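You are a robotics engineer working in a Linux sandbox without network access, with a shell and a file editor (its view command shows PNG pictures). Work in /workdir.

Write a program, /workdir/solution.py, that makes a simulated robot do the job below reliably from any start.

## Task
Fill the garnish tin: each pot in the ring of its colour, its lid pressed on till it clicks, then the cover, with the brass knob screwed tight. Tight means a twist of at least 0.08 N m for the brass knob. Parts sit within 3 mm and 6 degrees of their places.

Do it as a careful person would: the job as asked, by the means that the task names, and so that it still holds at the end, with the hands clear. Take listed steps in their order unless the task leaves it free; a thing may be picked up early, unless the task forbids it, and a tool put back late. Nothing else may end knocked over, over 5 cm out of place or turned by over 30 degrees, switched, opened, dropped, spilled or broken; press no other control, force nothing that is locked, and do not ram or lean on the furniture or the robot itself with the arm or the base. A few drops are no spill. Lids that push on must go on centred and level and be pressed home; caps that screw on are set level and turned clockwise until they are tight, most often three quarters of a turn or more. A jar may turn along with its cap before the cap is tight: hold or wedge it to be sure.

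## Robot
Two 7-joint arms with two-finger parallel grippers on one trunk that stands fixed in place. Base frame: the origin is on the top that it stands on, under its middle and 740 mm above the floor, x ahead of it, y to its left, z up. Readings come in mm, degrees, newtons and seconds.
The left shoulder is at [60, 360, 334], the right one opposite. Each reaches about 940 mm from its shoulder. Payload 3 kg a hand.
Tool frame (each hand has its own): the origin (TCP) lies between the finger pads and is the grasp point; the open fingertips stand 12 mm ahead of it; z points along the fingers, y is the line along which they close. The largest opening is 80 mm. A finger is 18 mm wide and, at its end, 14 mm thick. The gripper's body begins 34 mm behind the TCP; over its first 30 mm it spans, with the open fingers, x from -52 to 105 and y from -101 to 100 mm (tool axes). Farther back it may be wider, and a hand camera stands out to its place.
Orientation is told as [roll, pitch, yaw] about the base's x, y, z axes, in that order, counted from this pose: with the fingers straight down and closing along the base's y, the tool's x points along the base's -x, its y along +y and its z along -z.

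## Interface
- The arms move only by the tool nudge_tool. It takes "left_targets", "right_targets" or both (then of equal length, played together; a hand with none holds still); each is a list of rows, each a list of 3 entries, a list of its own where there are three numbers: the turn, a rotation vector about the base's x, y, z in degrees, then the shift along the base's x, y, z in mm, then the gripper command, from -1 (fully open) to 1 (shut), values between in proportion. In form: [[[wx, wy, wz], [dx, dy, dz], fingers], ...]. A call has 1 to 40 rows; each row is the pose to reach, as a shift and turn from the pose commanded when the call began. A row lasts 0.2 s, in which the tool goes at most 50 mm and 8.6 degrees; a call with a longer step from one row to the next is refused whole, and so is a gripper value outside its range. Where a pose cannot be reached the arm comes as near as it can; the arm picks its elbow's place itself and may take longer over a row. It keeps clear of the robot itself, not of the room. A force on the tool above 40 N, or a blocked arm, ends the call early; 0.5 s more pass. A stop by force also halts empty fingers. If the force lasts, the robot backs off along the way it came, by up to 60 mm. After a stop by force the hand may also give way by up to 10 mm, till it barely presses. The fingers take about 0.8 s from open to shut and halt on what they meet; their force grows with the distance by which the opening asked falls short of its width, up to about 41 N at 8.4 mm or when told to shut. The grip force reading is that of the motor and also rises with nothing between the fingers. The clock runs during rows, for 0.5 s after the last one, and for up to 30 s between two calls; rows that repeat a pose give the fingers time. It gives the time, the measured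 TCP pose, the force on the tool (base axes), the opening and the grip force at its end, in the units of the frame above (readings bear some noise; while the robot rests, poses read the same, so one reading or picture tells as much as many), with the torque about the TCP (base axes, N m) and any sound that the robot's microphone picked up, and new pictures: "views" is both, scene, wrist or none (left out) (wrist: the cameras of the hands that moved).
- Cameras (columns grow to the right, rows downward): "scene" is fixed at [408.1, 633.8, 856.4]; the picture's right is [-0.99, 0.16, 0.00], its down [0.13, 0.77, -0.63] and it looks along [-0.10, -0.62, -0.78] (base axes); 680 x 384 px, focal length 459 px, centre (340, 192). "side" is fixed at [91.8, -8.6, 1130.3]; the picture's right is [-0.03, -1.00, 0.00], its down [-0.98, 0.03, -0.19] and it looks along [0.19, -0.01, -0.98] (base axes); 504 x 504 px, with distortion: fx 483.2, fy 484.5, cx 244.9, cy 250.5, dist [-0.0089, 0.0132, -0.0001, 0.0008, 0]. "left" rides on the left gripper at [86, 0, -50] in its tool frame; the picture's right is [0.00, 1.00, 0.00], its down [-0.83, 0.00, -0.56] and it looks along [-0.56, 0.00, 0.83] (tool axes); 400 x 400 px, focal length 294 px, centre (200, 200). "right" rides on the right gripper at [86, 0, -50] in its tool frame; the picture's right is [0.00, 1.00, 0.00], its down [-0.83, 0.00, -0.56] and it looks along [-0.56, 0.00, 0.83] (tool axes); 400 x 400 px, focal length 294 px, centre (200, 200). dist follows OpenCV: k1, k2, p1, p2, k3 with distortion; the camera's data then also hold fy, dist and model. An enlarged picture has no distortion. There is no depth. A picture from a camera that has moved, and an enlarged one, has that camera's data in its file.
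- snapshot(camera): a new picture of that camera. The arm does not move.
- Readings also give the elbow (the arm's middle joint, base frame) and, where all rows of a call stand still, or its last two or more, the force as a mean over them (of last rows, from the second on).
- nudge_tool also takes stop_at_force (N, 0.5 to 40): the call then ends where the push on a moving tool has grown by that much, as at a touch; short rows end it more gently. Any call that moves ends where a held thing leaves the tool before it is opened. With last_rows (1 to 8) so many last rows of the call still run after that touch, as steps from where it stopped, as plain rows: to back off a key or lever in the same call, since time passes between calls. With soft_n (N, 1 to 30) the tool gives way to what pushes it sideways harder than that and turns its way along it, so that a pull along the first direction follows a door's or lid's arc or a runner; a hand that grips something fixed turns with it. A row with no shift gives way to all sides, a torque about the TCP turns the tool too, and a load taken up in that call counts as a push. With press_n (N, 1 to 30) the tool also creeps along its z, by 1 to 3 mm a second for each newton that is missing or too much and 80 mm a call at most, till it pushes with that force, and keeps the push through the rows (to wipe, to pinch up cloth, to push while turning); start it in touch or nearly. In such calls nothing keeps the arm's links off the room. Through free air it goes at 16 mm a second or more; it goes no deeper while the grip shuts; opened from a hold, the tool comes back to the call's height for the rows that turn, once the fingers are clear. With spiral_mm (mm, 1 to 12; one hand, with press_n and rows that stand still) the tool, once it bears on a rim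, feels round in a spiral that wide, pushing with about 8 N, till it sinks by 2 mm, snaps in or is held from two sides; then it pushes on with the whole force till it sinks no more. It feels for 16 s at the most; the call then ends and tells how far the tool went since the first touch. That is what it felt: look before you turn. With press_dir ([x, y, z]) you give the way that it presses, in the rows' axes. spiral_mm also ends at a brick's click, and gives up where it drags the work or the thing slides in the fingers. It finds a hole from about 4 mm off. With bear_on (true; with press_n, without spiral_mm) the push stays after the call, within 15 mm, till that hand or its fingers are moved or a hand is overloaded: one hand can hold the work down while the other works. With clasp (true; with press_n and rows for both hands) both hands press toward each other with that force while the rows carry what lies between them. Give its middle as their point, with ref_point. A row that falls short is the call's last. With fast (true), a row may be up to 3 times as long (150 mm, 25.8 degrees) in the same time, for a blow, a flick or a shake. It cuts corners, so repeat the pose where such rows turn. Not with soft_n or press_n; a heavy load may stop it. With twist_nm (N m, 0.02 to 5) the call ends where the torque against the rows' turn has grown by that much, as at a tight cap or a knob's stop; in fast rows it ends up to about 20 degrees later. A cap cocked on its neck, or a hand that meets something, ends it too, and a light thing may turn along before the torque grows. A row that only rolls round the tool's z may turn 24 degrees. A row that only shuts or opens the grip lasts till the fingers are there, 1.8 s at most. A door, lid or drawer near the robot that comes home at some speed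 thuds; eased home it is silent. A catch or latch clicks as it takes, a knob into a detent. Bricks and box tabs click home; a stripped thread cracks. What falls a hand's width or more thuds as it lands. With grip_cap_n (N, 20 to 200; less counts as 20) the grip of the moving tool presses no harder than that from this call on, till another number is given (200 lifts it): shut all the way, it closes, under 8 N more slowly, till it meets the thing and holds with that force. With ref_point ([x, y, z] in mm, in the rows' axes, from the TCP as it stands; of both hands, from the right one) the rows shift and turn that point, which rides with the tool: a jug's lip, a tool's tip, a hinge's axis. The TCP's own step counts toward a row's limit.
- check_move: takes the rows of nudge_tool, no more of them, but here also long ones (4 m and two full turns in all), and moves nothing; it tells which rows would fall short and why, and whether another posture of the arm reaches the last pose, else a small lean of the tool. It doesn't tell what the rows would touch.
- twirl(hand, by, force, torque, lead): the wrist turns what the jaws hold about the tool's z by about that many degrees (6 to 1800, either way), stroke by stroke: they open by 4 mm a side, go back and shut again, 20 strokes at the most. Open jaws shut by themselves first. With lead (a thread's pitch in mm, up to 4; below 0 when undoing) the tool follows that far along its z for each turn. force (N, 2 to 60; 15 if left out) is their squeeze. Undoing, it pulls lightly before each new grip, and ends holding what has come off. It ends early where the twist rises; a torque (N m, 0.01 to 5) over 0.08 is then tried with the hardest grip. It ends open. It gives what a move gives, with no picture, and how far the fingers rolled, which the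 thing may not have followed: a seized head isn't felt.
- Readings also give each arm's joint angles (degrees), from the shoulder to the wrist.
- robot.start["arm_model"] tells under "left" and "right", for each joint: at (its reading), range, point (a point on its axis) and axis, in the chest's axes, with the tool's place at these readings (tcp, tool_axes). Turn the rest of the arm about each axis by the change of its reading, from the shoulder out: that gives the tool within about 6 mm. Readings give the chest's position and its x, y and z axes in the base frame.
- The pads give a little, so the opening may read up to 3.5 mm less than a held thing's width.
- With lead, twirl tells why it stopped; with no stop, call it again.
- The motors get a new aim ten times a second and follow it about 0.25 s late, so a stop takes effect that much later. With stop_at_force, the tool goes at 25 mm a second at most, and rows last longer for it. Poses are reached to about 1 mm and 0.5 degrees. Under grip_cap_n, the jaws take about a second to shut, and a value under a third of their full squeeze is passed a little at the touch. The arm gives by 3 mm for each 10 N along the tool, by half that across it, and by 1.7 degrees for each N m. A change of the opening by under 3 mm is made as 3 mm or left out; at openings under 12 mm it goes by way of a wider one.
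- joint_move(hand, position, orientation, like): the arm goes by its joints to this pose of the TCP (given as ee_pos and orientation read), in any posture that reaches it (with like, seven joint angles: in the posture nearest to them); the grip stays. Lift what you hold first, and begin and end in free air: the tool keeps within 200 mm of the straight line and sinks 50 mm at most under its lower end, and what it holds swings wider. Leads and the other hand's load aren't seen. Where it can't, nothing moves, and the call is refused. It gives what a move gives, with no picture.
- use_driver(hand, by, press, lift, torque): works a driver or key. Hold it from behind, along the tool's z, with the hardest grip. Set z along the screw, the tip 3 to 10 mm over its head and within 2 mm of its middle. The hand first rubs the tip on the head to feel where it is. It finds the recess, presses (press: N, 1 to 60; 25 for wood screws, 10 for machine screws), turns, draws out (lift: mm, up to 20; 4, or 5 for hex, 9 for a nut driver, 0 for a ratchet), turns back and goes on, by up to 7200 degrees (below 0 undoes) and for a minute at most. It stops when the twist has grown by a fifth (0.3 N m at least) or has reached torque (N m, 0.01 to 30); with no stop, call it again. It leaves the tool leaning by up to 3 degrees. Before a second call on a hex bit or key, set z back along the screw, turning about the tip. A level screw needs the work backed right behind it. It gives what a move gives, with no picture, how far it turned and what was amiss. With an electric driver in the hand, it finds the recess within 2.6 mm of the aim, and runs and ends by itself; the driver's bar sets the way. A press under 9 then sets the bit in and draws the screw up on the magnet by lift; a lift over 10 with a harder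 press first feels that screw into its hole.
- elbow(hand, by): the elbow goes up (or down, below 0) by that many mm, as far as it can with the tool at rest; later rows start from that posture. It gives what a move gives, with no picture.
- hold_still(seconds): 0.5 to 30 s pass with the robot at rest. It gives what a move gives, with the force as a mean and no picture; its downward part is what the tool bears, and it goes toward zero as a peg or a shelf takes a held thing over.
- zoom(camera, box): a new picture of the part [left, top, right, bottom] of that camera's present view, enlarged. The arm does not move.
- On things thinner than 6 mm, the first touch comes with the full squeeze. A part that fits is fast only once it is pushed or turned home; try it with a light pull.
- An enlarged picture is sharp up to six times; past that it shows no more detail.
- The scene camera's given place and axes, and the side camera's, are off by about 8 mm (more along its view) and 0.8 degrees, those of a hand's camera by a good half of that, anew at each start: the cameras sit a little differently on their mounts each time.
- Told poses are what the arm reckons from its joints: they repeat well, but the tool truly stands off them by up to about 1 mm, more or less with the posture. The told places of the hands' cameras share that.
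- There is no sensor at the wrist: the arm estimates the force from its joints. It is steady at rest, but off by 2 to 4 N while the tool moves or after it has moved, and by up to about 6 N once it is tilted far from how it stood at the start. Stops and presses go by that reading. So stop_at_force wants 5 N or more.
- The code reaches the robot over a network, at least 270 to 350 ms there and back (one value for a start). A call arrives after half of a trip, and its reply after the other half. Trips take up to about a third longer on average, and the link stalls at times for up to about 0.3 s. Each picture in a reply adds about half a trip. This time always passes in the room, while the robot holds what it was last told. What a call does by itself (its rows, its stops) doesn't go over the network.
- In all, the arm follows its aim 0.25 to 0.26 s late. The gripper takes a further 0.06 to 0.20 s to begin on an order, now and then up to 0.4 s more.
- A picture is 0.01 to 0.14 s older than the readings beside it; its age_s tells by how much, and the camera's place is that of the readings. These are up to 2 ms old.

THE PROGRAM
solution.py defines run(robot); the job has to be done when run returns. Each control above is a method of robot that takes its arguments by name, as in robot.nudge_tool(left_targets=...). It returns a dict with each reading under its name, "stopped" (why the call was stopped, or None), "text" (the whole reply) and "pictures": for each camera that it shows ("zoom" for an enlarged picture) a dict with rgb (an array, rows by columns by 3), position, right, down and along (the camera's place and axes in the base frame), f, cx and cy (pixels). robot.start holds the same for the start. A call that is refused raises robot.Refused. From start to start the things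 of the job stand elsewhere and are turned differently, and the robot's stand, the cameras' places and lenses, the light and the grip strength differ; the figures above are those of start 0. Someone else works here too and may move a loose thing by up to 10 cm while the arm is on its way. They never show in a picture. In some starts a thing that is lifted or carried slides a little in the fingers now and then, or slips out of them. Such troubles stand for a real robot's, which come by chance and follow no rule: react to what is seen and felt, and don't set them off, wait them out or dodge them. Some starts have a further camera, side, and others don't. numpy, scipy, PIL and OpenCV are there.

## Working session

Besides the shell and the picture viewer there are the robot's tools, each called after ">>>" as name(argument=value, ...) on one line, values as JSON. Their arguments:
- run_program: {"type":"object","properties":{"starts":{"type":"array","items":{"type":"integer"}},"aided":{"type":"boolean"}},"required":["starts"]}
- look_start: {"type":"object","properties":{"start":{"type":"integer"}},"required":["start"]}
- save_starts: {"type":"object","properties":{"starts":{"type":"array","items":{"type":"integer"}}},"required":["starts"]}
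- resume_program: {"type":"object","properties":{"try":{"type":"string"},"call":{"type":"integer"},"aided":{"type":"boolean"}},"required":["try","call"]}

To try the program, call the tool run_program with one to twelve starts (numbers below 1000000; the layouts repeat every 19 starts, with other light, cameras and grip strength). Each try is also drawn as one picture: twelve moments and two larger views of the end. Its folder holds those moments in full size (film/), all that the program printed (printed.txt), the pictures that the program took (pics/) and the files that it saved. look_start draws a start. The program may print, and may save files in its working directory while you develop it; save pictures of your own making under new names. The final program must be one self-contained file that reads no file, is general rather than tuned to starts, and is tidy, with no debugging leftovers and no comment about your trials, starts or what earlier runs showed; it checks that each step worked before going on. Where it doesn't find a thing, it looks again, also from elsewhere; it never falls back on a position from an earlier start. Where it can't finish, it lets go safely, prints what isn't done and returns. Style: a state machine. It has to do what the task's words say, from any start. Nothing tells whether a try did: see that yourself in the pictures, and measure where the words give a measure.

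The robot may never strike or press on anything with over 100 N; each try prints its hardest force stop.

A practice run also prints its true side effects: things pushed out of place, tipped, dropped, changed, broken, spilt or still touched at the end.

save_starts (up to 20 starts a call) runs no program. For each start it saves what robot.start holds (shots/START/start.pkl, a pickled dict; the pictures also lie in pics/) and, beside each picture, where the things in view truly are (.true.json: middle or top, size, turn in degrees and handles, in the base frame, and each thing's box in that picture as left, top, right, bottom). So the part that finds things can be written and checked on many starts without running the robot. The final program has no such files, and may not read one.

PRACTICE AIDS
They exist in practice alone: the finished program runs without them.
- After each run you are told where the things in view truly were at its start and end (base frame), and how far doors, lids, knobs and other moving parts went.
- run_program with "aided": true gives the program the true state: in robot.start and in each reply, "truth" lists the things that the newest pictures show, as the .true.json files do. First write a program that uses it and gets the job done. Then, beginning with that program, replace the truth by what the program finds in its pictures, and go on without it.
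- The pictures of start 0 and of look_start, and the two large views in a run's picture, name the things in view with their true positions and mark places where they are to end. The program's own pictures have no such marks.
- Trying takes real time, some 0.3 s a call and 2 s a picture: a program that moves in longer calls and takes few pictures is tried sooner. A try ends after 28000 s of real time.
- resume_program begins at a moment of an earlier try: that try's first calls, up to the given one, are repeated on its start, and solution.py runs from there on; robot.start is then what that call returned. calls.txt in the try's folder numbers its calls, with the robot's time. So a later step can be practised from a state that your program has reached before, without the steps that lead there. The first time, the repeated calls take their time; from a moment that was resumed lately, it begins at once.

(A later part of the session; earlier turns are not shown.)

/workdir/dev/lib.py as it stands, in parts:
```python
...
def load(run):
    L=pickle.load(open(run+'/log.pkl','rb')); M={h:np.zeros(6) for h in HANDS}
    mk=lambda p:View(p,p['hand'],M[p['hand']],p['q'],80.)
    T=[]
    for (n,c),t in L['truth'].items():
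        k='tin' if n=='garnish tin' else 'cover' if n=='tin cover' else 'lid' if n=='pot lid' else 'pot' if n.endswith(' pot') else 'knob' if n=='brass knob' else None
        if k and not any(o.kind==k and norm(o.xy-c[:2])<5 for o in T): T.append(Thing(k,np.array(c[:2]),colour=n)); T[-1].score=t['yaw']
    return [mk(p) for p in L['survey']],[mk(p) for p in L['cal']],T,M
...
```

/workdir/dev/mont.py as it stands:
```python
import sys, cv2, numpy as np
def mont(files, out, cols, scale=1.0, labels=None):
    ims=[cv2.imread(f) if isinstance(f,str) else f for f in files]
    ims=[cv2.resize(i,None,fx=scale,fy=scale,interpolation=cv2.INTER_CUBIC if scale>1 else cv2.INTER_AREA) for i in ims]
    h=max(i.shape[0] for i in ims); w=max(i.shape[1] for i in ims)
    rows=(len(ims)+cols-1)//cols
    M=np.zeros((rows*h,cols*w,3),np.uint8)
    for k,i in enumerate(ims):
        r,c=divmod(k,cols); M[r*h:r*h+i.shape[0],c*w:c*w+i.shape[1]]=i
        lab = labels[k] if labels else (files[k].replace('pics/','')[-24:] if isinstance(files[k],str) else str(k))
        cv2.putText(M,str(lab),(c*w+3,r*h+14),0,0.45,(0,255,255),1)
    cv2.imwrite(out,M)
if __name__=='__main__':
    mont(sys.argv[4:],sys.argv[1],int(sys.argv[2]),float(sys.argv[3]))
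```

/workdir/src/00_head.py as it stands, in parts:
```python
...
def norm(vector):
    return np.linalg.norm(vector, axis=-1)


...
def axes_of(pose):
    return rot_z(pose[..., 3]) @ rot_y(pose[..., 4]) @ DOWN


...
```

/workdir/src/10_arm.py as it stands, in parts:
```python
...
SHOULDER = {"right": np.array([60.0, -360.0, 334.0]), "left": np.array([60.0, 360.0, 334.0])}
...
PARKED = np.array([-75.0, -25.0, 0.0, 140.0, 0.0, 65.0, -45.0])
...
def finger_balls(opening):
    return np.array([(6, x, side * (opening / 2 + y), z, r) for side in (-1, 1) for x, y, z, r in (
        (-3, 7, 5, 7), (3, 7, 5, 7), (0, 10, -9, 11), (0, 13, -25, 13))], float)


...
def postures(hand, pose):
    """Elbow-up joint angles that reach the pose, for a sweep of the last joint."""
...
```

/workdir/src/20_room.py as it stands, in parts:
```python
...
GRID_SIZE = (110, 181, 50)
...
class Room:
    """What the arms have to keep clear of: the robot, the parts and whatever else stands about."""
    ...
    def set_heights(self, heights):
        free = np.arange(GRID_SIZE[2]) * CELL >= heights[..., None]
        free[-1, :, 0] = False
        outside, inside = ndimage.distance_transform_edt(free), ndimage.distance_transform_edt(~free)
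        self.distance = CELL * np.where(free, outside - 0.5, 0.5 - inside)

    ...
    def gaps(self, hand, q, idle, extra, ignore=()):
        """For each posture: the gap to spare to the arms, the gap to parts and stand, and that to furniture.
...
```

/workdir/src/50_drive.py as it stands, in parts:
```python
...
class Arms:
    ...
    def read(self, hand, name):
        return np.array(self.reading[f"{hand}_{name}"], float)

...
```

>>> run_program(starts=[57], aided=true)

```text
start 57: the program ran to its end; ended at 431 s after 1306 calls; force stops 0; side effects: none; picture: runs/021_start57/film.png
truly, at the start (base frame, mm): garnish tin middle [370.0, -24.0, 30.0], turned -84.0 degrees; candied fruit pot middle [200.0, -331.0, 18.0], turned 74.0 degrees; pistachio pot middle [180.0, -202.0, 18.0], turned -16.0 degrees; coconut pot middle [593.0, -320.0, 18.0], turned 115.0 degrees; raisin pot middle [426.0, -200.0, 18.0], turned -10.0 degrees; cashew pot middle [399.0, -459.0, 18.0], turned 53.0 degrees; almond pot middle [291.0, -342.0, 18.0], turned 64.0 degrees; rose petal pot middle [71.0, -230.0, 18.0], turned -11.0 degrees; tin cover middle [416.0, 239.0, 18.0], turned -91.0 degrees; pot lid middle [222.0, 328.0, 10.0], turned -170.0 degrees; pot lid middle [256.0, 141.0, 10.0], turned -117.0 degrees; pot lid middle [97.0, 184.0, 10.0], turned 48.0 degrees; pot lid middle [197.0, 36.0, 10.0], turned -116.0 degrees; pot lid middle [149.0, -71.0, 10.0], turned -149.0 degrees; pot lid middle [327.0, -190.0, 10.0], turned 84.0 degrees; pot lid middle [245.0, -426.0, 10.0], turned -108.0 degrees
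truly, at the end (base frame, mm): garnish tin middle [370.0, -24.0, 30.0], turned -84.0 degrees; candied fruit pot middle [200.0, -331.0, 18.0], turned 74.0 degrees; pistachio pot middle [180.0, -202.0, 18.0], turned -16.0 degrees; coconut pot middle [593.0, -320.0, 18.0], turned 115.0 degrees; raisin pot middle [426.0, -200.0, 18.0], turned -10.0 degrees; cashew pot middle [399.0, -459.0, 18.0], turned 53.0 degrees; almond pot middle [291.0, -342.0, 18.0], turned 64.0 degrees; rose petal pot middle [71.0, -230.0, 18.0], turned -11.0 degrees; tin cover middle [416.0, 239.0, 18.0], turned -91.0 degrees; pot lid middle [222.0, 328.0, 10.0], turned -170.0 degrees; pot lid middle [256.0, 141.0, 10.0], turned -117.0 degrees; pot lid middle [97.0, 184.0, 10.0], turned 48.0 degrees; pot lid middle [197.0, 36.0, 10.0], turned -116.0 degrees; pot lid middle [149.0, -71.0, 10.0], turned -149.0 degrees; pot lid middle [327.0, -190.0, 10.0], turned 84.0 degrees; pot lid middle [245.0, -426.0, 10.0], turned -108.0 degrees
True
-34 [240, 255, 270, 285]
-24 []
-12 []
0 []
12 []
24 []
34 []
44 []
54 [60, 75]
62 [75]
1300 297
```

```bash
cd /workdir; cat > dev/t33.py <<'EOF'
exec(open('/workdir/dev/lib.py').read())
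from scipy.optimize import minimize
O=pickle.load(open('/workdir/runs/021_start57/out.pkl','rb'))
room=Room(); room.set_heights(np.zeros(GRID_SIZE[:2]))
P=[];Y=[];G=[]
for p,ok,t in O:
    q=postures('left',p)
    if len(q)<8: continue
    P.append(p);Y.append(ok);G.append(room.gaps('left',q,PARKED,finger_balls(64.))[:,0].max())
P,Y,G=map(np.array,(P,Y,G)); pickle.dump((P,Y,G),open('/tmp/pyg.pkl','wb'))
for lo in range(-45,15,5):
    m=(G>=lo)&(G<lo+5); print(lo,m.sum(),Y[m].mean().round(2),end=' | ')
print()
A=axes_of(P); base=SHOULDER['right']*[1,1,0]
def seg(a,b,n=9): return a+(b-a)*np.linspace(0,1,n)[:,None]
def gap(x):
    w,zc,xc,r1, z2,r2, fx,fz,hz,rf,z3,x3,r3,zt=x
    H=np.vstack([seg(np.array([xc,-w,zc]),np.array([xc,w,zc])),seg(np.array([0,0,z2]),np.array([0,0,-207.])),[[x3,0,z3]]]); r=np.r_[[r1]*9,[r2]*9,r3]
    W=P[:,None,:3]+np.einsum('nij,kj->nki',A,H)-base
    d1=np.hypot(norm(W[...,:2]),np.maximum(W[...,2]-zt,0))
    d2=np.sqrt((W[...,0]-np.clip(W[...,0],fx,0))**2+W[...,1]**2+(W[...,2]-fz)**2)-rf
    d3=np.hypot(norm(W[...,:2]),0)-hz
    return (np.minimum(np.minimum(d1,d2),d3+200)-r).min(1)
def loss(x,s):
    g=gap(x)/s; return np.logaddexp(0,np.where(Y,-g,g)).clip(0,6).sum()
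best=None
for k in range(4):
    x=np.array([60,-70,0,135,-110,135,-80,60,0,10,-50,80,100,200.])+np.random.default_rng(k).normal(0,10,14)*(k>0)
    for s in (6,2): x=minimize(loss,x,args=(s,),method='Powell',options=dict(maxiter=6,xtol=.05)).x
    e=((gap(x)>0)!=Y).sum(); print(e,len(Y),x.round(0),flush=True)
EOF
timeout 550 python3 dev/t33.py
```

```text
-45 146 0.0 | -40 108 0.0 | -35 118 0.01 | -30 107 0.04 | -25 115 0.04 | -20 109 0.16 | -15 93 0.24 | -10 95 0.46 | -5 99 0.77 | 0 41 0.93 | 5 72 0.9 | 10 25 0.92 | 
102 1285 [ 67. -53.   2. 138. -97. 173. -58.  66.   0.   1. -82. 119. 107. 143.]
102 1285 [ 70. -51.   1. 135. -84. 167. -57.  70.   4.   1. -98. 113. 111. 300.]
114 1285 [ 79. -40.  -1. 123. -90. 168. -57.  62.   3.   5. -86.  77. 134. 293.]
116 1285 [ -67.  -49.    2.  120. -109.  160.  -49.   97.   -9.   20.  -90.   92.  109.  357.]
```

```bash
cd /workdir; ls; ls dev src runs; wc -l src/*.py; cat dev/build.sh
```

```text
dev
pics
runs
shots
solution.py
src
start0
view
dev:
base.py
body.py
build.sh
cal.pkl
collect1.py
e_left0.npy
e_right0.npy
ed.py
kin.py
lib.py
mont.py
o5.pkl
old
slides.py
t1.py
t10.py
t11.py
t12.py
t13.py
t14.py
t15.py
t16.py
t2.py
t20.py
t21.py
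t22.py
t23.py
t3.py
t30.py
t31.py
t32.py
t33.py
t4.py
t5.py
t6.py
t7.py
t8.py
t9.py
tail.py
v1.py
v2.py
v3.py
v4.py
v5.py
v6.py
v7.py
vis0.py
worlds.pkl
x1.py
x2.py
x3.py

runs:
002_start0
003_start0
004_start0
005_start0
006_start0
007_start0
008_start0
009_start0
010_start13
011_start19
011_start20
011_start21
011_start22
011_start23
011_start24
011_start25
011_start26
011_start27
012_start28
012_start29
012_start30
012_start31
012_start33
012_start34
012_start35
012_start36
012_start37
013_start0
013_start4
014_start0
015_start0
016_start0
016_start1
016_start3
016_start5
017_start0
017_start19
017_start38
018_start39
018_start41
018_start42
018_start43
018_start44
018_start46
018_start47
018_start48
019_start42
019_start46
019_start47
019_start48
020_start40
020_start49
020_start50
020_start51
020_start52
020_start53
020_start54
020_start55
020_start56
020_start57
021_start57

src:
00_head.py
10_arm.py
20_room.py
30_see.py
35_tin.py
40_find.py
45_close.py
50_drive.py
55_plan.py
60_job.py
  130 src/00_head.py
  132 src/10_arm.py
   64 src/20_room.py
  157 src/30_see.py
   95 src/35_tin.py
  105 src/40_find.py
   77 src/45_close.py
  197 src/50_drive.py
  215 src/55_plan.py
  432 src/60_job.py
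 1604 total
#!/bin/bash
cd /workdir
if [ "$1" = final ]; then awk 'FNR==1 && NR>1 {print ""} {print}' src/*.py > solution.py; else cat src/*.py dev/tail.py $2 > solution.py; fi
python3 -c "import ast;ast.parse(open('solution.py').read())" && wc -l solution.py
```

```bash
cd /workdir; cat src/00_head.py src/10_arm.py src/20_room.py
```

```text
"""Fill the garnish tin: seven pots in their rings, their lids, the cover and the brass knob.

The hand cameras survey the table and are calibrated on the tin. A state machine then takes
one part at a time: plan, look closely, grasp, carry, look again, fit, check.
Lengths are in mm and angles in degrees. A pose is [x, y, z, yaw, tilt]: yaw is the way the
hand camera faces, tilt leans the fingers about their closing line (positive: camera up).
"""
import itertools
from dataclasses import dataclass
from functools import cached_property

import cv2
import numpy as np
from scipy import ndimage
from scipy.optimize import least_squares, linear_sum_assignment
from scipy.spatial.transform import Rotation

HANDS = ("right", "left")
OTHER = {"right": "left", "left": "right"}
FULL_OPEN = 80.0

# The colours of pots and rings, as the logarithms of red over green and of blue over green.
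COLOURS = {"red": (1.02, 0.0), "green": (-0.87, -0.64), "white": (-0.13, 0.03), "purple": (0.07, 0.7),
           "yellow": (0.1, -1.08), "blue": (-0.6, 0.7), "pink": (0.43, 0.29)}
RING_CIRCLE = 66.0


@dataclass(frozen=True)
class Shape:
    """A round thing: its size, the height and width of its grip, and what the jaws do there."""
    radius: float
    height: float
    grip_z: float = 0.0
    grip_width: float = 0.0
    opening: float = 0.0
    release: float = 0.0
    squeeze: float = 200.0


SHAPES = {
    "tin": Shape(100.0, 60.0),
    "closed tin": Shape(104.0, 66.0),
    "pot": Shape(24.0, 36.5, 30.0, 47.0, 64.0, 54.0),
    "lid": Shape(27.0, 20.0, 22.8, 12.5, 30.0, 21.0),
    "cover": Shape(104.0, 25.0, 27.3, 21.0, 42.0, 34.0),
    "knob": Shape(15.0, 26.5, 19.5, 28.5, 46.0, 39.0),
}
TINS = ("tin", "closed tin")
# The height of each thing's foot when it is in place.
SEAT = {"ring": 0.0, "pot": 4.0, "lid": 34.0, "cover": 50.0, "knob": 76.0}


@dataclass(eq=False)
class Thing:
    """Something of the job that stands on the table."""
    kind: str
    xy: np.ndarray
    colour: str = ""

    @property
    def shape(self):
        return SHAPES[self.kind]


class Trouble(Exception):
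    """A step did not work as it should."""


class Refusal(Trouble):
    """The robot would not do what it was asked."""


# ---------------------------------------------------------------------------- geometry

DOWN = np.diag([-1.0, 1.0, -1.0])


def rot_z(degrees):
    c, s = np.cos(np.radians(degrees)), np.sin(np.radians(degrees))
    o = np.zeros_like(c)
    return np.stack([c, -s, o, s, c, o, o, o, o + 1], -1).reshape(np.shape(c) + (3, 3))


def rot_y(degrees):
    c, s = np.cos(np.radians(degrees)), np.sin(np.radians(degrees))
    o = np.zeros_like(c)
    return np.stack([c, o, s, o, o + 1, o, -s, o, c], -1).reshape(np.shape(c) + (3, 3))


def wrap(degrees):
    return (degrees + 180.0) % 360.0 - 180.0


def heading(degrees):
    return np.stack([np.cos(np.radians(degrees)), np.sin(np.radians(degrees))], -1)


def bearing(vector):
    return np.degrees(np.arctan2(vector[..., 1], vector[..., 0]))


def norm(vector):
    return np.linalg.norm(vector, axis=-1)


def make_pose(xy, z, yaw, tilt=0.0):
    return np.array([xy[0], xy[1], z, yaw, tilt], float)


def axes_of(pose):
    return rot_z(pose[..., 3]) @ rot_y(pose[..., 4]) @ DOWN


def shifted(pose, dx=0.0, dy=0.0, dz=0.0, turn=0.0):
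    return pose + np.array([dx, dy, dz, turn, 0.0])


def pose_from(position, axes, near_yaw=0.0):
    yaw = near_yaw + wrap(bearing(axes[:2, 1]) - 90 - near_yaw)
    return np.r_[position, yaw, bearing(np.array([-axes[2, 2], axes[2, 0]]))]


def subdivide(corners, step=40.0, turn=8.0):
    """Poses along a polyline, without its first corner."""
    poses = []
    for a, b in zip(corners[:-1], corners[1:]):
        count = int(np.ceil(max(norm(b[:3] - a[:3]) / step, norm(b[3:] - a[3:]) / turn, 1e-6)))
        poses.extend(np.linspace(a, b, count + 1)[1:])
    return np.array(poses)


# ---------------------------------------------------------------------------- arm model

SHOULDER = {"right": np.array([60.0, -360.0, 334.0]), "left": np.array([60.0, 360.0, 334.0])}
SIDE = {"right": 1.0, "left": -1.0}
JOINT_SIGN = {hand: np.where(np.arange(7) % 2, 1.0, side) for hand, side in SIDE.items()}
UPPER_ARM = np.array([82.5, 0.0, 316.0])
FOREARM = np.array([-82.5, 0.0, 384.0])
WRIST = np.array([-88.0, 0.0, 207.0])
JOINT_MIN = np.array([-164.0, -99.0, -164.0, 6.0, -164.0, -33.0, -209.0])
JOINT_MAX = np.array([164.0, 99.0, 164.0, 174.0, 164.0, 179.0, 119.0])
PARKED = np.array([-75.0, -25.0, 0.0, 140.0, 0.0, 65.0, -45.0])

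# Balls that cover the right arm (the left is its mirror image): joint frame, centre, radius.
LINKS = np.array([
    (0, 0, 0, -180, 57), (0, 0, 0, -125, 57), (0, 0, -25, -65, 57), (0, 0, -72, 0, 57),
    (0, 0, -25, 0, 57), (1, 0, 25, 0, 57), (1, 0, 72, 0, 57), (1, 0, 25, 65, 57),
    (1, 0, 0, 125, 57), (1, 0, 0, 175, 57), (2, -82, 0, -95, 57), (2, -50, 25, -40, 55),
    (2, 0, 55, 0, 55), (3, 0, -55, 0, 55), (3, -50, -25, 45, 55), (3, -82, 0, 105, 57),
    (4, 0, 0, -225, 57), (4, 0, 40, -180, 48), (4, 0, 80, -135, 32), (4, 0, 88, -95, 32),
    (4, 0, 90, -55, 36), (4, 0, 75, 0, 55), (5, 0, 0, 0, 52), (5, -45, 0, 0, 48),
    (5, -88, 0, -35, 48), (5, -88, 0, 15, 47), (6, 0, 0, -135, 46), (6, 0, 60, -122, 30),
    (6, 0, -60, -122, 30), (6, -35, 0, -52, 22), (6, 50, 0, -75, 14), (6, 86, 0, -55, 24)]
    + [(6, 0, y, -85, 32) for y in (-75, -25, 25, 75)]
    + [(6, 0, y, -56, 24) for y in (-82, -55, -27, 0, 27, 55, 82)], float)
SHOULDER_BALLS, FOREARM_BALLS, HAND_BALLS = slice(0, 7), slice(16, None), slice(26, None)
MOVING_BALLS, ELBOW_BALLS = slice(7, None), slice(13, 20)
# Balls that cover the stand and the arms' feet: centre, radius, and the gap to keep from it.
STAND = np.array(
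    [(0, 0, 20, 54, 4), (0, 0, 70, 38, 4), (38, 0, 100, 32, 0), (0, 0, 105, 34, 0),
     (-50, 0, 105, 34, 0), (-90, 0, 110, 38, 0)]
    + [(-8 - 0.235 * (z - 135), 0, z, 24, 10) for z in range(150, 950, 40)], float)
FEET = np.array([(x, y + dy, z, r, gap) for y in (-360, 360) for x, dy, z, r, gap in (
    (60, 0, 30, 75, 38), (60, 0, 105, 62, 47), (-20, -40, 30, 60, 34), (-20, 40, 30, 60, 34),
    (0, 0, 80, 60, 34))], float)
ARM_GAP = 27.0


def joint_frames(hand, q):
    """Axes and origins of the seven joint frames; the last one is the tool's."""
    angles = q * JOINT_SIGN[hand]
    axes = list(itertools.accumulate(
        ((rot_y if i % 2 else rot_z)(angles[..., i]) for i in range(7)), np.matmul))
    shoulder = SHOULDER[hand] + np.zeros_like(q[..., :3])
    elbow = shoulder + axes[2] @ UPPER_ARM
    wrist = elbow + axes[3] @ FOREARM
    origins = [shoulder, shoulder, elbow, elbow, wrist, wrist, wrist + axes[5] @ WRIST]
    return np.stack(axes, -3), np.stack(origins, -2)


def pose_of(hand, q):
    axes, origins = joint_frames(hand, q)
    return pose_from(origins[6], axes[6])


def finger_balls(opening):
    return np.array([(6, x, side * (opening / 2 + y), z, r) for side in (-1, 1) for x, y, z, r in (
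        (-3, 7, 5, 7), (3, 7, 5, 7), (0, 10, -9, 11), (0, 13, -25, 13))], float)


def arm_balls(hand, q, extra=None):
    """Centres and radii of the balls that cover the arm in the postures q."""
    balls = LINKS if extra is None else np.vstack([LINKS, extra])
    axes, origins = joint_frames(hand, q)
    frame = balls[:, 0].astype(int)
    offsets = np.einsum("...ij,...j->...i", axes[..., frame, :, :], balls[:, 1:4] * [1, SIDE[hand], 1])
    return origins[..., frame, :] + offsets, balls[:, 4]


def ball_gap(centres, radii, others, other_radii):
    square = ((centres ** 2).sum(-1)[..., None] + (others ** 2).sum(-1)[..., None, :]
              - 2 * centres @ np.swapaxes(others, -1, -2))
    return (np.sqrt(np.maximum(square, 0)) - radii[:, None] - other_radii).min((-1, -2))


def joint_slack(q):
    return np.minimum(q - JOINT_MIN, JOINT_MAX - q).min(-1)


def postures(hand, pose):
    """Elbow-up joint angles that reach the pose, for a sweep of the last joint."""
    sign = JOINT_SIGN[hand]
    a7 = np.arange(JOINT_MIN[6] + 8, JOINT_MAX[6] - 8, 3.0) * sign[6]
    frame6 = axes_of(pose) @ rot_z(-a7)
    span = pose[:3] - frame6 @ WRIST - SHOULDER[hand]
    upper, fore = norm(UPPER_ARM), norm(FOREARM)
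    with np.errstate(invalid="ignore"):
        bend = np.arccos(((span ** 2).sum(1) - upper ** 2 - fore ** 2) / (2 * upper * fore))
        a4 = np.degrees(bend) + bearing(UPPER_ARM[::-2]) - bearing(FOREARM[::-2])
        span4 = rot_y(-a4) @ UPPER_ARM + FOREARM
        span6 = np.einsum("nji,nj->ni", frame6, span)
        half = np.degrees(np.arccos(span4[:, 2] / norm(span6[:, ::2])))
    found = []
    for branch in (1, -1):
        a6 = branch * half - bearing(span6[:, ::-2])
        a5 = bearing(span4) - bearing(np.einsum("nij,nj->ni", rot_y(a6), span6))
        frame3 = frame6 @ rot_y(-a6) @ rot_z(-a5) @ rot_y(-a4)
        lean = np.where(frame3[:, 2, 0] < 0, 1.0, -1.0)
        a1 = bearing(lean[:, None] * frame3[:, :2, 2])
        a2 = lean * np.degrees(np.arccos(np.clip(frame3[:, 2, 2], -1, 1)))
        a3 = bearing(lean[:, None] * frame3[:, 2, :2] * [-1, 1])
        found.append(np.c_[wrap(np.stack([a1, a2, a3, a4, a5, a6], 1)), a7] * sign)
    q = np.concatenate(found)
    return q[(joint_slack(q) > 3) & (abs(q[:, 2]) < 75) & (abs(q[:, 4]) < 135)]


def awkwardness(q):
    """Small for a posture with an upright elbow, a straight wrist and room in every joint."""
    slack = np.minimum(q - JOINT_MIN, JOINT_MAX - q)
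    cramp = np.maximum(1 - slack / [30, 20, 30, 14, 30, 20, 40], 0)
    return (q[..., 2] / 70) ** 2 + (q[..., 4] / 70) ** 2 + 4 * (cramp ** 2).sum(-1)


def follow(hand, q, path):
    """The joint angles along a path when the arm moves as little as it can, or None."""
    trace = []
    for pose in path:
        target = axes_of(pose)
        for _ in range(3):
            axes, origins = joint_frames(hand, q)
            spin = axes[np.arange(7), :, 2 - np.arange(7) % 2] * JOINT_SIGN[hand][:, None]
            jacobian = np.radians(np.c_[np.cross(spin, origins[6] - origins), 300 * spin].T)
            twist = Rotation.from_matrix(target @ axes[6].T).as_rotvec()
            error = np.r_[pose[:3] - origins[6], 300 * twist]
            ease = np.clip(np.minimum(q - JOINT_MIN, JOINT_MAX - q) / 12, 0.1, 1)
            weighted = jacobian * ease
            q = q + weighted.T @ np.linalg.solve(weighted @ jacobian.T + 1e-3 * np.eye(6), error)
        if norm(error) > 1 or joint_slack(q) < 2:
            return None
        trace.append(q)
    return np.array(trace)


# ---------------------------------------------------------------------------- obstacles

CELL = 10.0
UNSEEN_HEIGHT = 310.0
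GRID_ORIGIN = np.array([-150.0, -900.0, 0.0])
GRID_SIZE = (110, 181, 50)
GRID_XY = GRID_ORIGIN[:2] + CELL * np.moveaxis(np.indices(GRID_SIZE[:2]), 0, -1)


class Room:
    """What the arms have to keep clear of: the robot, the parts and whatever else stands about."""

    def __init__(self):
        self.things = []
        self.bare = np.zeros(GRID_SIZE[:2], bool)
        unseen = (GRID_XY[..., 0] > 430) | (abs(GRID_XY[..., 1]) > 560)
        self.set_heights(np.where(unseen, UNSEEN_HEIGHT, 120.0))

    def set_heights(self, heights):
        free = np.arange(GRID_SIZE[2]) * CELL >= heights[..., None]
        free[-1, :, 0] = False
        outside, inside = ndimage.distance_transform_edt(free), ndimage.distance_transform_edt(~free)
        self.distance = CELL * np.where(free, outside - 0.5, 0.5 - inside)

    def furniture_gap(self, points):
        index = np.moveaxis((points - GRID_ORIGIN) / CELL, -1, 0)
        return ndimage.map_coordinates(self.distance, index, order=1, mode="nearest")

    def parts_gap(self, points, ignore=()):
        gap = np.full(points.shape[:-1], 500.0)
        for thing in self.things:
            if thing not in ignore:
                out = norm(points[..., :2] - thing.xy) - thing.shape.radius
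                up = points[..., 2] - thing.shape.height
                outside = np.hypot(np.maximum(out, 0), np.maximum(up, 0))
                gap = np.minimum(gap, outside + np.minimum(np.maximum(out, up), 0))
        return gap

    def gaps(self, hand, q, idle, extra, ignore=()):
        """For each posture: the gap to spare to the arms, the gap to parts and stand, and that to furniture.

        The extra balls are the fingers and their load; they may touch the things to ignore."""
        centres, radii = arm_balls(hand, q, extra)
        others, other_radii = arm_balls(OTHER[hand], idle, finger_balls(FULL_OPEN))

        def part(balls):
            return centres[:, balls], radii[balls]

        links, link_radii = part(slice(MOVING_BALLS.start, len(LINKS)))
        tips, tip_radii = part(slice(len(LINKS), None))
        moving, moving_radii = part(MOVING_BALLS)
        to_robot = np.minimum.reduce([
            ball_gap(moving, moving_radii, others, other_radii) - ARM_GAP,
            ball_gap(*part(FOREARM_BALLS), *part(SHOULDER_BALLS)) - ARM_GAP,
            ball_gap(*part(HAND_BALLS), *part(ELBOW_BALLS)) - ARM_GAP,
            ball_gap(links, link_radii, FEET[:, :3], FEET[:, 3] + FEET[:, 4]),
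            ball_gap(tips, tip_radii, FEET[:, :3], FEET[:, 3] + FEET[:, 4]) + 8])
        to_parts = np.minimum.reduce([
            (np.minimum(self.parts_gap(links), links[..., 2]) - link_radii).min(1),
            (self.parts_gap(tips, ignore) - tip_radii).min(1),
            ball_gap(moving, moving_radii, STAND[:, :3], STAND[:, 3] + STAND[:, 4])])
        return np.c_[to_robot, to_parts, (self.furniture_gap(moving) - moving_radii).min(1)]
```

```bash
cd /workdir; cat src/30_see.py src/35_tin.py src/40_find.py src/45_close.py
```

```text
# ---------------------------------------------------------------------------- pictures

class View:
    """A picture from a hand camera. `mount` is that camera's shift and turn from its told place."""

    def __init__(self, picture, hand, mount, joints, opening):
        self.hand, self.mount = hand, mount
        self.rgb = np.asarray(picture["rgb"], np.float32)
        self.image = np.log(self.rgb + 20)
        self.green = self.image[..., 1].copy()
        self.told_place = np.array(picture["position"], float)
        told = np.stack([picture["right"], picture["down"], picture["along"]], 1)
        self.told_axes = Rotation.from_matrix(told).as_matrix()
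        self.focal, self.middle = picture["f"], np.array([picture["cx"], picture["cy"]]) - 0.5
        self.open = np.zeros(self.rgb.shape[:2], np.float32)
        self.open[2:-2, 2:-2] = 1
        for balls in (STAND, FEET):
            self.hide(balls[:, :3], balls[:, 3])
        for arm in HANDS:
            centres, radii = arm_balls(arm, joints[arm], finger_balls(opening))
            self.hide(centres[SHOULDER_BALLS], radii[SHOULDER_BALLS])
            if arm == hand:
                self.hide(centres[len(LINKS):], radii[len(LINKS):] + 2.5)

    def mark_table(self, shade):
        """Sort the pixels by their hue, given the table's."""
        hue = cv2.GaussianBlur(chroma(self.image), (0, 0), 1.0)
        along = hue @ shade / (shade @ shade)
        across = hue @ [shade[1], -shade[0]] / (shade @ shade)
        self.table = ((along > 0.45) & (abs(across) < 0.2 + 0.5 * along)).astype(np.float32)
        self.brass = ((hue[..., 0] - hue[..., 1] > 0.3) & (abs(hue[..., 0]) < 0.45)).astype(np.float32)

    @cached_property
    def edges(self):
        """For each pixel: how sharply an edge runs through it, by direction, and whether it is in view."""
        down, right = np.gradient(cv2.GaussianBlur(self.image, (0, 0), 0.9), axis=(0, 1))
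        xx, yy, xy = (right * right).sum(2), (down * down).sum(2), (right * down).sum(2)
        scale = ndimage.maximum_filter(xx + yy, 5) + 8 * np.median(xx + yy) + 1e-9
        return np.dstack([xx - yy, 2 * xy, scale]) * (self.open / scale)[..., None]

    def camera(self, mount=None):
        mount = self.mount if mount is None else mount
        turn = Rotation.from_rotvec(mount[3:], degrees=True).as_matrix()
        return self.told_place + self.told_axes @ mount[:3], self.told_axes @ turn

    def depth(self, points):
        place, axes = self.camera()
        return (points - place) @ axes[:, 2]

    def project(self, points):
        place, axes = self.camera()
        local = (points - place) @ axes
        return self.middle + self.focal * local[..., :2] / np.maximum(local[..., 2:], 1.0)

    def on_level(self, pixels, z, mount=None):
        """Where the rays through the pixels meet the level z."""
        place, axes = self.camera(mount)
        rays = (pixels - self.middle) / self.focal @ axes[:, :2].T + axes[:, 2]
        return place[:2] + rays[..., :2] * (z - place[2]) / np.minimum(rays[..., 2:], -0.05)

    def hide(self, centres, radii):
        around = np.concatenate([np.c_[heading(np.arange(0, 360, 30)) * np.cos(up), np.full(12, np.sin(up))]
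                                 for up in np.linspace(-1.3, 1.3, 6)])
        for centre, radius in zip(centres, radii):
            if self.depth(centre) > radius + 10:
                self.hide_hull(centre + radius * around)

    def hide_hull(self, points):
        cv2.fillConvexPoly(self.open, cv2.convexHull(self.project(points).astype(np.int32)), 0)
        vars(self).pop("edges", None)

    def sample(self, layer, points, border=cv2.BORDER_CONSTANT):
        """The layer's values at a two-dimensional array of points."""
        pixels = self.project(points).clip(-5e3, 5e3).astype(np.float32)
        return cv2.remap(layer, pixels, None, cv2.INTER_LINEAR, borderMode=border)


def at_level(xy, z):
    return np.concatenate([xy, np.broadcast_to(z, xy.shape[:-1])[..., None]], -1)


class Patch:
    """A square grid on the table, on which pictures are laid flat and searched for circles."""

    def __init__(self, centre, half, step):
        self.step = step
        counts = np.ceil(np.broadcast_to(half, 2) / step).astype(int)
        self.xy = centre + step * (np.moveaxis(np.indices(2 * counts + 1), 0, -1) - counts)

    def offsets(self, reach):
        return Patch(np.zeros(2), reach, self.step).xy

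    def flat(self, view, layer, z):
        return view.sample(layer, at_level(self.xy, z), cv2.BORDER_REPLICATE)

    def seen(self, view, z):
        """How well the view shows each grid point: 0 where hidden or seen too flatly."""
        place = view.camera()[0]
        steep = norm(self.xy - place[:2]) < 1.8 * (place[2] - z)
        return view.sample(view.open, at_level(self.xy, z)) * steep.astype(np.float32)

    @staticmethod
    def spread(layer, kernel):
        return cv2.filter2D(layer, -1, kernel.astype(np.float32), borderType=cv2.BORDER_CONSTANT)

    def circle(self, view, radius, z, side=0):
        """For each centre: how much of that circle shows as an edge, and how much is in view.

        With side -1 or 1 only the half toward or away from the camera counts."""
        blur = max(0.7, 0.6 * view.depth(np.r_[self.xy.mean((0, 1)), z]) / view.focal / self.step)
        flat = cv2.GaussianBlur(self.flat(view, view.image, z), (0, 0), min(blur, 2.0))
        dx, dy = np.gradient(flat, axis=(0, 1))
        xx, yy, xy = (dx * dx).sum(2), (dy * dy).sum(2), (dx * dy).sum(2)
        seen = self.seen(view, z)
        if seen.sum() < 50:
            return seen * 0, seen * 0
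        scale = seen / (xx + yy + 10 * np.median((xx + yy)[seen > 0]) + 1e-9)
        offsets = self.offsets(radius + 3 * self.step)
        angle = np.radians(bearing(offsets))
        ring = np.exp(-0.5 * ((norm(offsets) - radius) / (0.7 * self.step)) ** 2)
        if side:
            away = np.radians(bearing(self.xy.mean((0, 1)) - view.camera()[0][:2]))
            ring *= side * np.cos(angle - away) > 0.15
        ring /= ring.sum()
        edge = (self.spread((xx - yy) * scale, ring * np.cos(2 * angle))
                + self.spread(2 * xy * scale, ring * np.sin(2 * angle)))
        return edge, self.spread(seen, ring)

    def band(self, view, layer, z, inner, outer):
        """For each centre: the layer's sum over the seen part of a band, and that part's share."""
        distance = norm(self.offsets(outer))
        kernel = (distance >= inner) & (distance <= outer)
        seen = self.seen(view, z)
        kernel = kernel / kernel.sum()
        return self.spread(self.flat(view, layer, z) * seen, kernel), self.spread(seen, kernel)

    def peak(self, score):
        """The place, to a fraction of the grid, and the height of the highest score."""
        i, j = np.unravel_index(score[1:-1, 1:-1].argmax(), score[1:-1, 1:-1].shape)
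        lines = np.array([score[i:i + 3, j + 1], score[i + 1, j:j + 3]])
        bend = np.minimum(lines @ [1, -2, 1], -1e-6)
        fraction = np.clip((lines[:, 0] - lines[:, 2]) / (2 * bend), -0.5, 0.5)
        return self.xy[i + 1, j + 1] + self.step * fraction, float(score[i + 1, j + 1])


def pooled(evidence, doubt=0.4):
    """The mean of (sum, share) pairs, drawn toward zero where little was seen."""
    total, share = 0.0, doubt
    for more, part in evidence:
        total, share = total + more, share + part
    return total / share


def chroma(image):
    return np.stack([image[..., 0] - image[..., 1], image[..., 2] - image[..., 1]], -1)


# ---------------------------------------------------------------------------- the tin

RIM = (98.5, 60.0)
TOP_CIRCLE = {"ring": (27.0, 8.0), "pot": (23.6, 40.5), "lid": (27.0, 42.5), "cover": (88.8, 63.0)}
RING_TOP, RING_FOOT = (28.2, 10.1), (28.2, 4.8)


def ring_centres(tin):
    """The middle ring, then the outer six, for a tin given as [x, y, turn]."""
    return tin[:2] + np.vstack([np.zeros(2), RING_CIRCLE * heading(tin[2] + 60.0 * np.arange(6))])


def trace(view, centre, radius, z, window, style):
    """Pixels of a circle's outline near where it is expected.

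    The style is "ridge" for a bright line, or "far" or "near" for that half of a dark disc."""
    angles = np.linspace(0, 360, 120 if radius > 50 else 60, endpoint=False)
    radii = radius + np.arange(-window - 2, window + 2.01, 0.125)
    points = at_level(centre + radii[:, None] * heading(angles)[:, None], z)
    profile = view.sample(np.sqrt(view.rgb).sum(2), points)
    if style == "ridge":
        response = -ndimage.gaussian_filter1d(profile, 7, axis=1, order=2, mode="nearest")
    else:
        response = ndimage.gaussian_filter1d(profile, 2.5, axis=1, order=1, mode="nearest")
    best = response[:, 16:-16].argmax(1) + 16
    found = points[np.arange(len(angles)), best]
    good = (best > 16) & (best < len(radii) - 17) & (view.sample(view.open, points).min(1) > 0.5)
    if style != "ridge":
        place = view.camera()[0]
        outward = ((found[:, :2] - place[:2]) * heading(angles)).sum(1) / (place[2] - z)
        good &= outward > 0.03 if style == "far" else outward < -0.03
    return view.project(found[good])


def fit_tin(views, tin, windows, circles, calibrate=False):
    """Fit the tin, and with `calibrate` also the camera's mount, to traced circles.

    A circle is (ring number, radius, z, style). Gives the tin and the share of points that fit."""
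    mount = views[0].mount
    for window in windows:
        traces = [(view, ring, radius, z, trace(view, ring_centres(tin)[ring], radius, z, window, style))
                  for view in views for ring, radius, z, style in circles]

        def misfit(values):
            centres, trial = ring_centres(values[:3]), values[3:] if calibrate else mount
            pull = (values - start) * np.r_[0.02, 0.02, 0.05, np.full(len(values) - 3, 0.05)]
            return np.concatenate([pull] + [
                norm(view.on_level(pixels, z, trial) - centres[ring]) - radius
                for view, ring, radius, z, pixels in traces])

        start = np.r_[tin, mount] if calibrate else tin
        result = least_squares(misfit, start, loss="cauchy", f_scale=window / 5, max_nfev=25)
        tin = result.x[:3]
        if calibrate:
            mount[:] = result.x[3:]
    errors = abs(result.fun[len(start):])
    return tin, (errors < 0.45).sum() / max(len(errors), 40)


RIM_CIRCLE = [(0, *RIM, "ridge")]


def ring_circles(rings):
    return [(ring, *size, style) for ring in rings
            for size, style in ((RING_TOP, "far"), (RING_FOOT, "near"))]


def spot_tin(views, patch, top):
    """Roughly where the tin is, even by uncalibrated cameras; `top` is what shows at its middle."""
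    def evidence(radius, z):
        for view in views:
            edge, share = patch.circle(view, radius, z)
            yield share * ndimage.maximum_filter(edge / (share + 0.2), int(16 / patch.step) | 1), share

    outer = (104.3, 63.5) if top == "cover" else RIM
    return patch.peak(np.minimum(pooled(evidence(*outer)), pooled(evidence(*TOP_CIRCLE[top]))))


def tin_turn(views, centre, circles):
    """The turn of the tin, up to a sixth of a circle, from what stands at its six outer places."""
    patch = Patch(centre, 105.0, 1.5)
    score = pooled(patch.circle(view, *circle) for view in views for circle in circles)
    turns = np.arange(0.0, 60.0)
    places = RING_CIRCLE * heading(turns[:, None] + 60.0 * np.arange(6))
    index = np.moveaxis((centre + places - patch.xy[0, 0]) / patch.step, -1, 0)
    return turns[ndimage.map_coordinates(score, index, order=1).sum(1).argmax()]


def calibrate(views, guess):
    """Find a hand camera's mount, and the tin, from views of the empty tin from several sides."""
    tin, _ = fit_tin(views, np.r_[guess, 0.0], (14.0, 8.0, 4.0), RIM_CIRCLE, True)
    tin[2] = tin_turn(views, tin[:2], [TOP_CIRCLE["ring"]])
    return fit_tin(views, tin, (3.0, 2.0, 1.2), RIM_CIRCLE + ring_circles(range(7)), True)


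# ---------------------------------------------------------------------------- finding the parts

TABLE_MIDDLE, TABLE_HALF = np.array([330.0, 0.0]), (440.0, 790.0)
LEAST_SCORE = {"cover": 0.5, "pot": 0.42, "knob": 0.4, "lid": 0.28}


def mark_table(views):
    """Give each view a layer that is 1 where it shows the bare table."""
    front = Patch(np.array([260.0, 0.0]), (180.0, 450.0), 10.0)
    for hand in HANDS:
        own = [view for view in views if view.hand == hand]
        shades = [front.flat(view, chroma(view.image), 0.0)[front.seen(view, 0.0) > 0.5] for view in own]
        if own:
            shade = np.median(np.concatenate(shades), 0)
            for view in own:
                view.mark_table(shade)


def part_scores(views, patch, kind):
    """How well a part of that kind, standing at each grid point, explains the views."""
    def circle(*size):
        return pooled(patch.circle(view, *size) for view in views)

    def band(layer, *size):
        return pooled((patch.band(view, layer(view), *size) for view in views), 0.02)

    if kind == "cover":
        return np.minimum(circle(104.3, 14.0), circle(87.0, 14.0))
    radius = SHAPES[kind].radius
    alone = np.clip(2.5 * band(lambda view: view.table, 5.0, radius + 10, radius + 22), 0, 1)
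    if kind == "pot":
        return alone * circle(23.6, 36.5)
    if kind == "lid":
        dark = band(lambda view: view.green, 9.0, 13.0, 22.0) - band(lambda view: view.green, 14.0, 0.0, 6.0)
        cues = np.clip([circle(26.7, 8.0), circle(6.7, 17.0), 3 * dark], 0, 1)
        return alone * np.cbrt(cues.prod(0))
    brass = band(lambda view: view.brass, 22.0, 0.0, 12.0)
    return alone * np.maximum(circle(14.5, 21.0), 0) * np.clip(2 * brass, 0, 1)


def find_parts(views, tin, wanted):
    """The loose parts that the views show; `wanted` tells how many of each kind there should be."""
    patch = Patch(TABLE_MIDDLE, TABLE_HALF, 2.0)
    taken = [(ball[:2], ball[3]) for ball in FEET] + [(np.zeros(2), 42.0), (tin.xy, 100.0)]
    found = []
    for kind, least in LEAST_SCORE.items():
        score, radius = part_scores(views, patch, kind) if wanted[kind] else None, SHAPES[kind].radius
        for _ in range(wanted[kind]):
            for xy, size in taken:
                score[norm(patch.xy - xy) < size + radius - 5] = 0.0
            xy, best = patch.peak(score)
            if best > least:
                found.append(Thing(kind, xy))
                taken.append((xy, radius))
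    return found


def name_colours(tints, names):
    """The colours, each used once, that best fit the tints."""
    misfit = norm(chroma(np.array(tints))[:, None] - [COLOURS[name] for name in names]) ** 2
    return [names[column] for column in linear_sum_assignment(misfit)[1]]


def pot_tint(views, xy):
    """The usual shade of a pot's side wall."""
    samples = []
    for view in views:
        place = view.camera()[0]
        if 0.3 < norm(place[:2] - xy) / place[2] < 1.5:
            wall = xy + 24.0 * heading(bearing(place[:2] - xy) + np.linspace(-55, 55, 15))
            points = np.array([at_level(wall, z) for z in (8.0, 14.0, 20.0, 26.0)])
            samples.extend(view.sample(view.image, points)[view.sample(view.open, points) > 0.9])
    return np.median(samples, 0) if samples else np.zeros(3)


def ring_tint(views, xy):
    """The shade of a ring's floor, from the views in which it mirrors the least light."""
    floor = at_level(xy + np.array([6.0, 12.0, 17.0])[:, None, None] * heading(np.arange(0, 360, 20)), 4.0)
    shades = np.array([np.median(view.sample(view.image, floor), (0, 1)) for view in views
                       if view.sample(view.open, floor).min() > 0.9])
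    return shades[np.argsort(shades[:, 2] - shades[:, 0] + shades.min(1))[:2]].mean(0)


def carve(views, things):
    """How high unknown things may stand on each cell, and where the table is bare.

    A place is free if the table shows through it. What is left has to stand on the table,
    with a small overhang at most."""
    levels = np.arange(0.0, UNSEEN_HEIGHT, CELL)
    points = np.concatenate([at_level(GRID_XY, z) for z in levels])
    free = np.zeros(points.shape[:2], bool)
    for view in views:
        clear = cv2.erode(view.table * view.open, np.ones((3, 3), np.uint8))
        free |= (view.sample(clear, points) > 0.9) & (view.depth(points) > 30)
    free = free.reshape(len(levels), *GRID_SIZE[:2])
    for thing in things:
        free |= norm(GRID_XY - thing.xy) < thing.shape.radius + 22
    bare = free[0].copy()
    free |= (GRID_XY[..., 0] < 200) & (abs(GRID_XY[..., 1]) < 600)
    standing = np.logical_and.accumulate(~free)
    standing &= ndimage.binary_opening(standing[0], np.ones((3, 3), bool))
    solid = ~free & ndimage.binary_dilation(standing, np.ones((1, 5, 5), bool))
    return np.where(solid, levels[:, None, None] + CELL, 0.0).max(0), bare


# ---------------------------------------------------------------------------- close looks

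LEAST_MATCH = 0.2
# The round edges that each thing shows: radius, height over its foot, and which half shows
# (1: away from the camera, -1: toward it, 0: all round).
EDGES = {
    "tin": [(100.0, 60.0, 0), (96.8, 60.0, 0)],
    "ring": [(28.2, 10.0, 1), (28.3, 5.0, -1), (24.7, 8.0, 1), (24.7, 9.3, -1)],
    "pot": [(24.3, 36.6, 0), (22.5, 36.5, 0), (23.7, 2.0, -1)],
    "lid": [(27.0, 9.5, 1), (27.2, 7.0, -1), (7.0, 20.0, 0), (5.7, 10.5, -1)],
    "cover": [(11.1, 24.3, 0), (10.6, 13.0, -1), (88.8, 13.0, 0), (104.3, 13.5, 0)],
    "knob": [(15.0, 23.0, 1), (15.0, 12.0, -1), (15.0, 23.0, -1)],
}


def outline(view, kind, foot):
    """Points on the edges of a thing whose foot is at that place, and the edges' directions."""
    away = bearing(foot[:2] - view.camera()[0][:2])
    points, tangents = [], []
    for radius, z, side in EDGES[kind]:
        span = 70.0 if side else 180.0
        angles = away + 90 * (1 - side) + np.linspace(-span, span, int(span / 4), endpoint=bool(side))
        points.append(foot + at_level(radius * heading(angles), z))
        tangents.append(at_level(heading(angles + 90), 0.0))
    return np.concatenate(points), np.concatenate(tangents)


def edge_match(view, points, tangents, shifts):
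    """For each shift of an outline: the share of it that lies along edges in the picture."""
    scores = []
    for some in np.array_split(shifts, 1 + len(shifts) // 2000):
        moved = points + some[:, None]
        double = 2 * np.radians(bearing(view.project(moved + tangents) - view.project(moved)))
        edges = view.sample(view.edges, moved)
        along = -edges[..., 0] * np.cos(double) - edges[..., 1] * np.sin(double)
        scores.append(along.sum(1) / (edges[..., 2].sum(1) + 0.1 * len(points)))
    return np.concatenate(scores)


def locate(view, kind, guess, foot, reach):
    """Where a thing stands, within reach of the guess, and how well it shows there."""
    for half, step in ((reach, 0.7), (1.0, 0.2)):
        patch = Patch(np.zeros(2), half, step)
        shifts = at_level(patch.xy, 0.0).reshape(-1, 3)
        scores = edge_match(view, *outline(view, kind, np.r_[guess, foot]), shifts)
        shift, score = patch.peak(scores.reshape(patch.xy.shape[:2]))
        guess = guess + shift
    return guess, score


def locate_tin(view, tin, shown, reach):
    """The tin as [x, y, turn] and how well it shows; `shown` is the top thing at each ring."""
    centre, score = locate(view, "tin", tin[:2], 0.0, reach)
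    turns = tin[2] + np.arange(-20.0, 20.1, 0.5)
    places = np.array([ring_centres(np.r_[centre, turn]) for turn in turns])
    fit = 0.0
    for ring in range(1, 7):
        nominal = places[len(turns) // 2, ring]
        edges = outline(view, shown[ring], np.r_[nominal, SEAT[shown[ring]]])
        fit = fit + edge_match(view, *edges, at_level(places[:, ring] - nominal, 0.0))
    return np.r_[centre, turns[fit.argmax()]], score


def hide_load(view, kind, pose):
    """Leave the part that the upright hand holds out of the view."""
    shape = SHAPES[kind]
    rim = pose[:2] + (shape.radius + 1.5) * heading(np.arange(0, 360, 15))
    view.hide_hull(np.vstack([at_level(rim, pose[2] - shape.grip_z + z) for z in (0.0, EDGES[kind][0][1])]))


def load_slide(view, kind, foot):
    """How far a held part has slid down in the fingers; `foot` is where its foot should be."""
    slides = np.arange(-2.0, 14.0, 0.25)
    scores = edge_match(view, *outline(view, kind, foot), np.outer(slides, [0.0, 0.0, -1.0]))
    return slides[scores.argmax()] if scores.max() > 0.75 * LEAST_MATCH else 0.0
```

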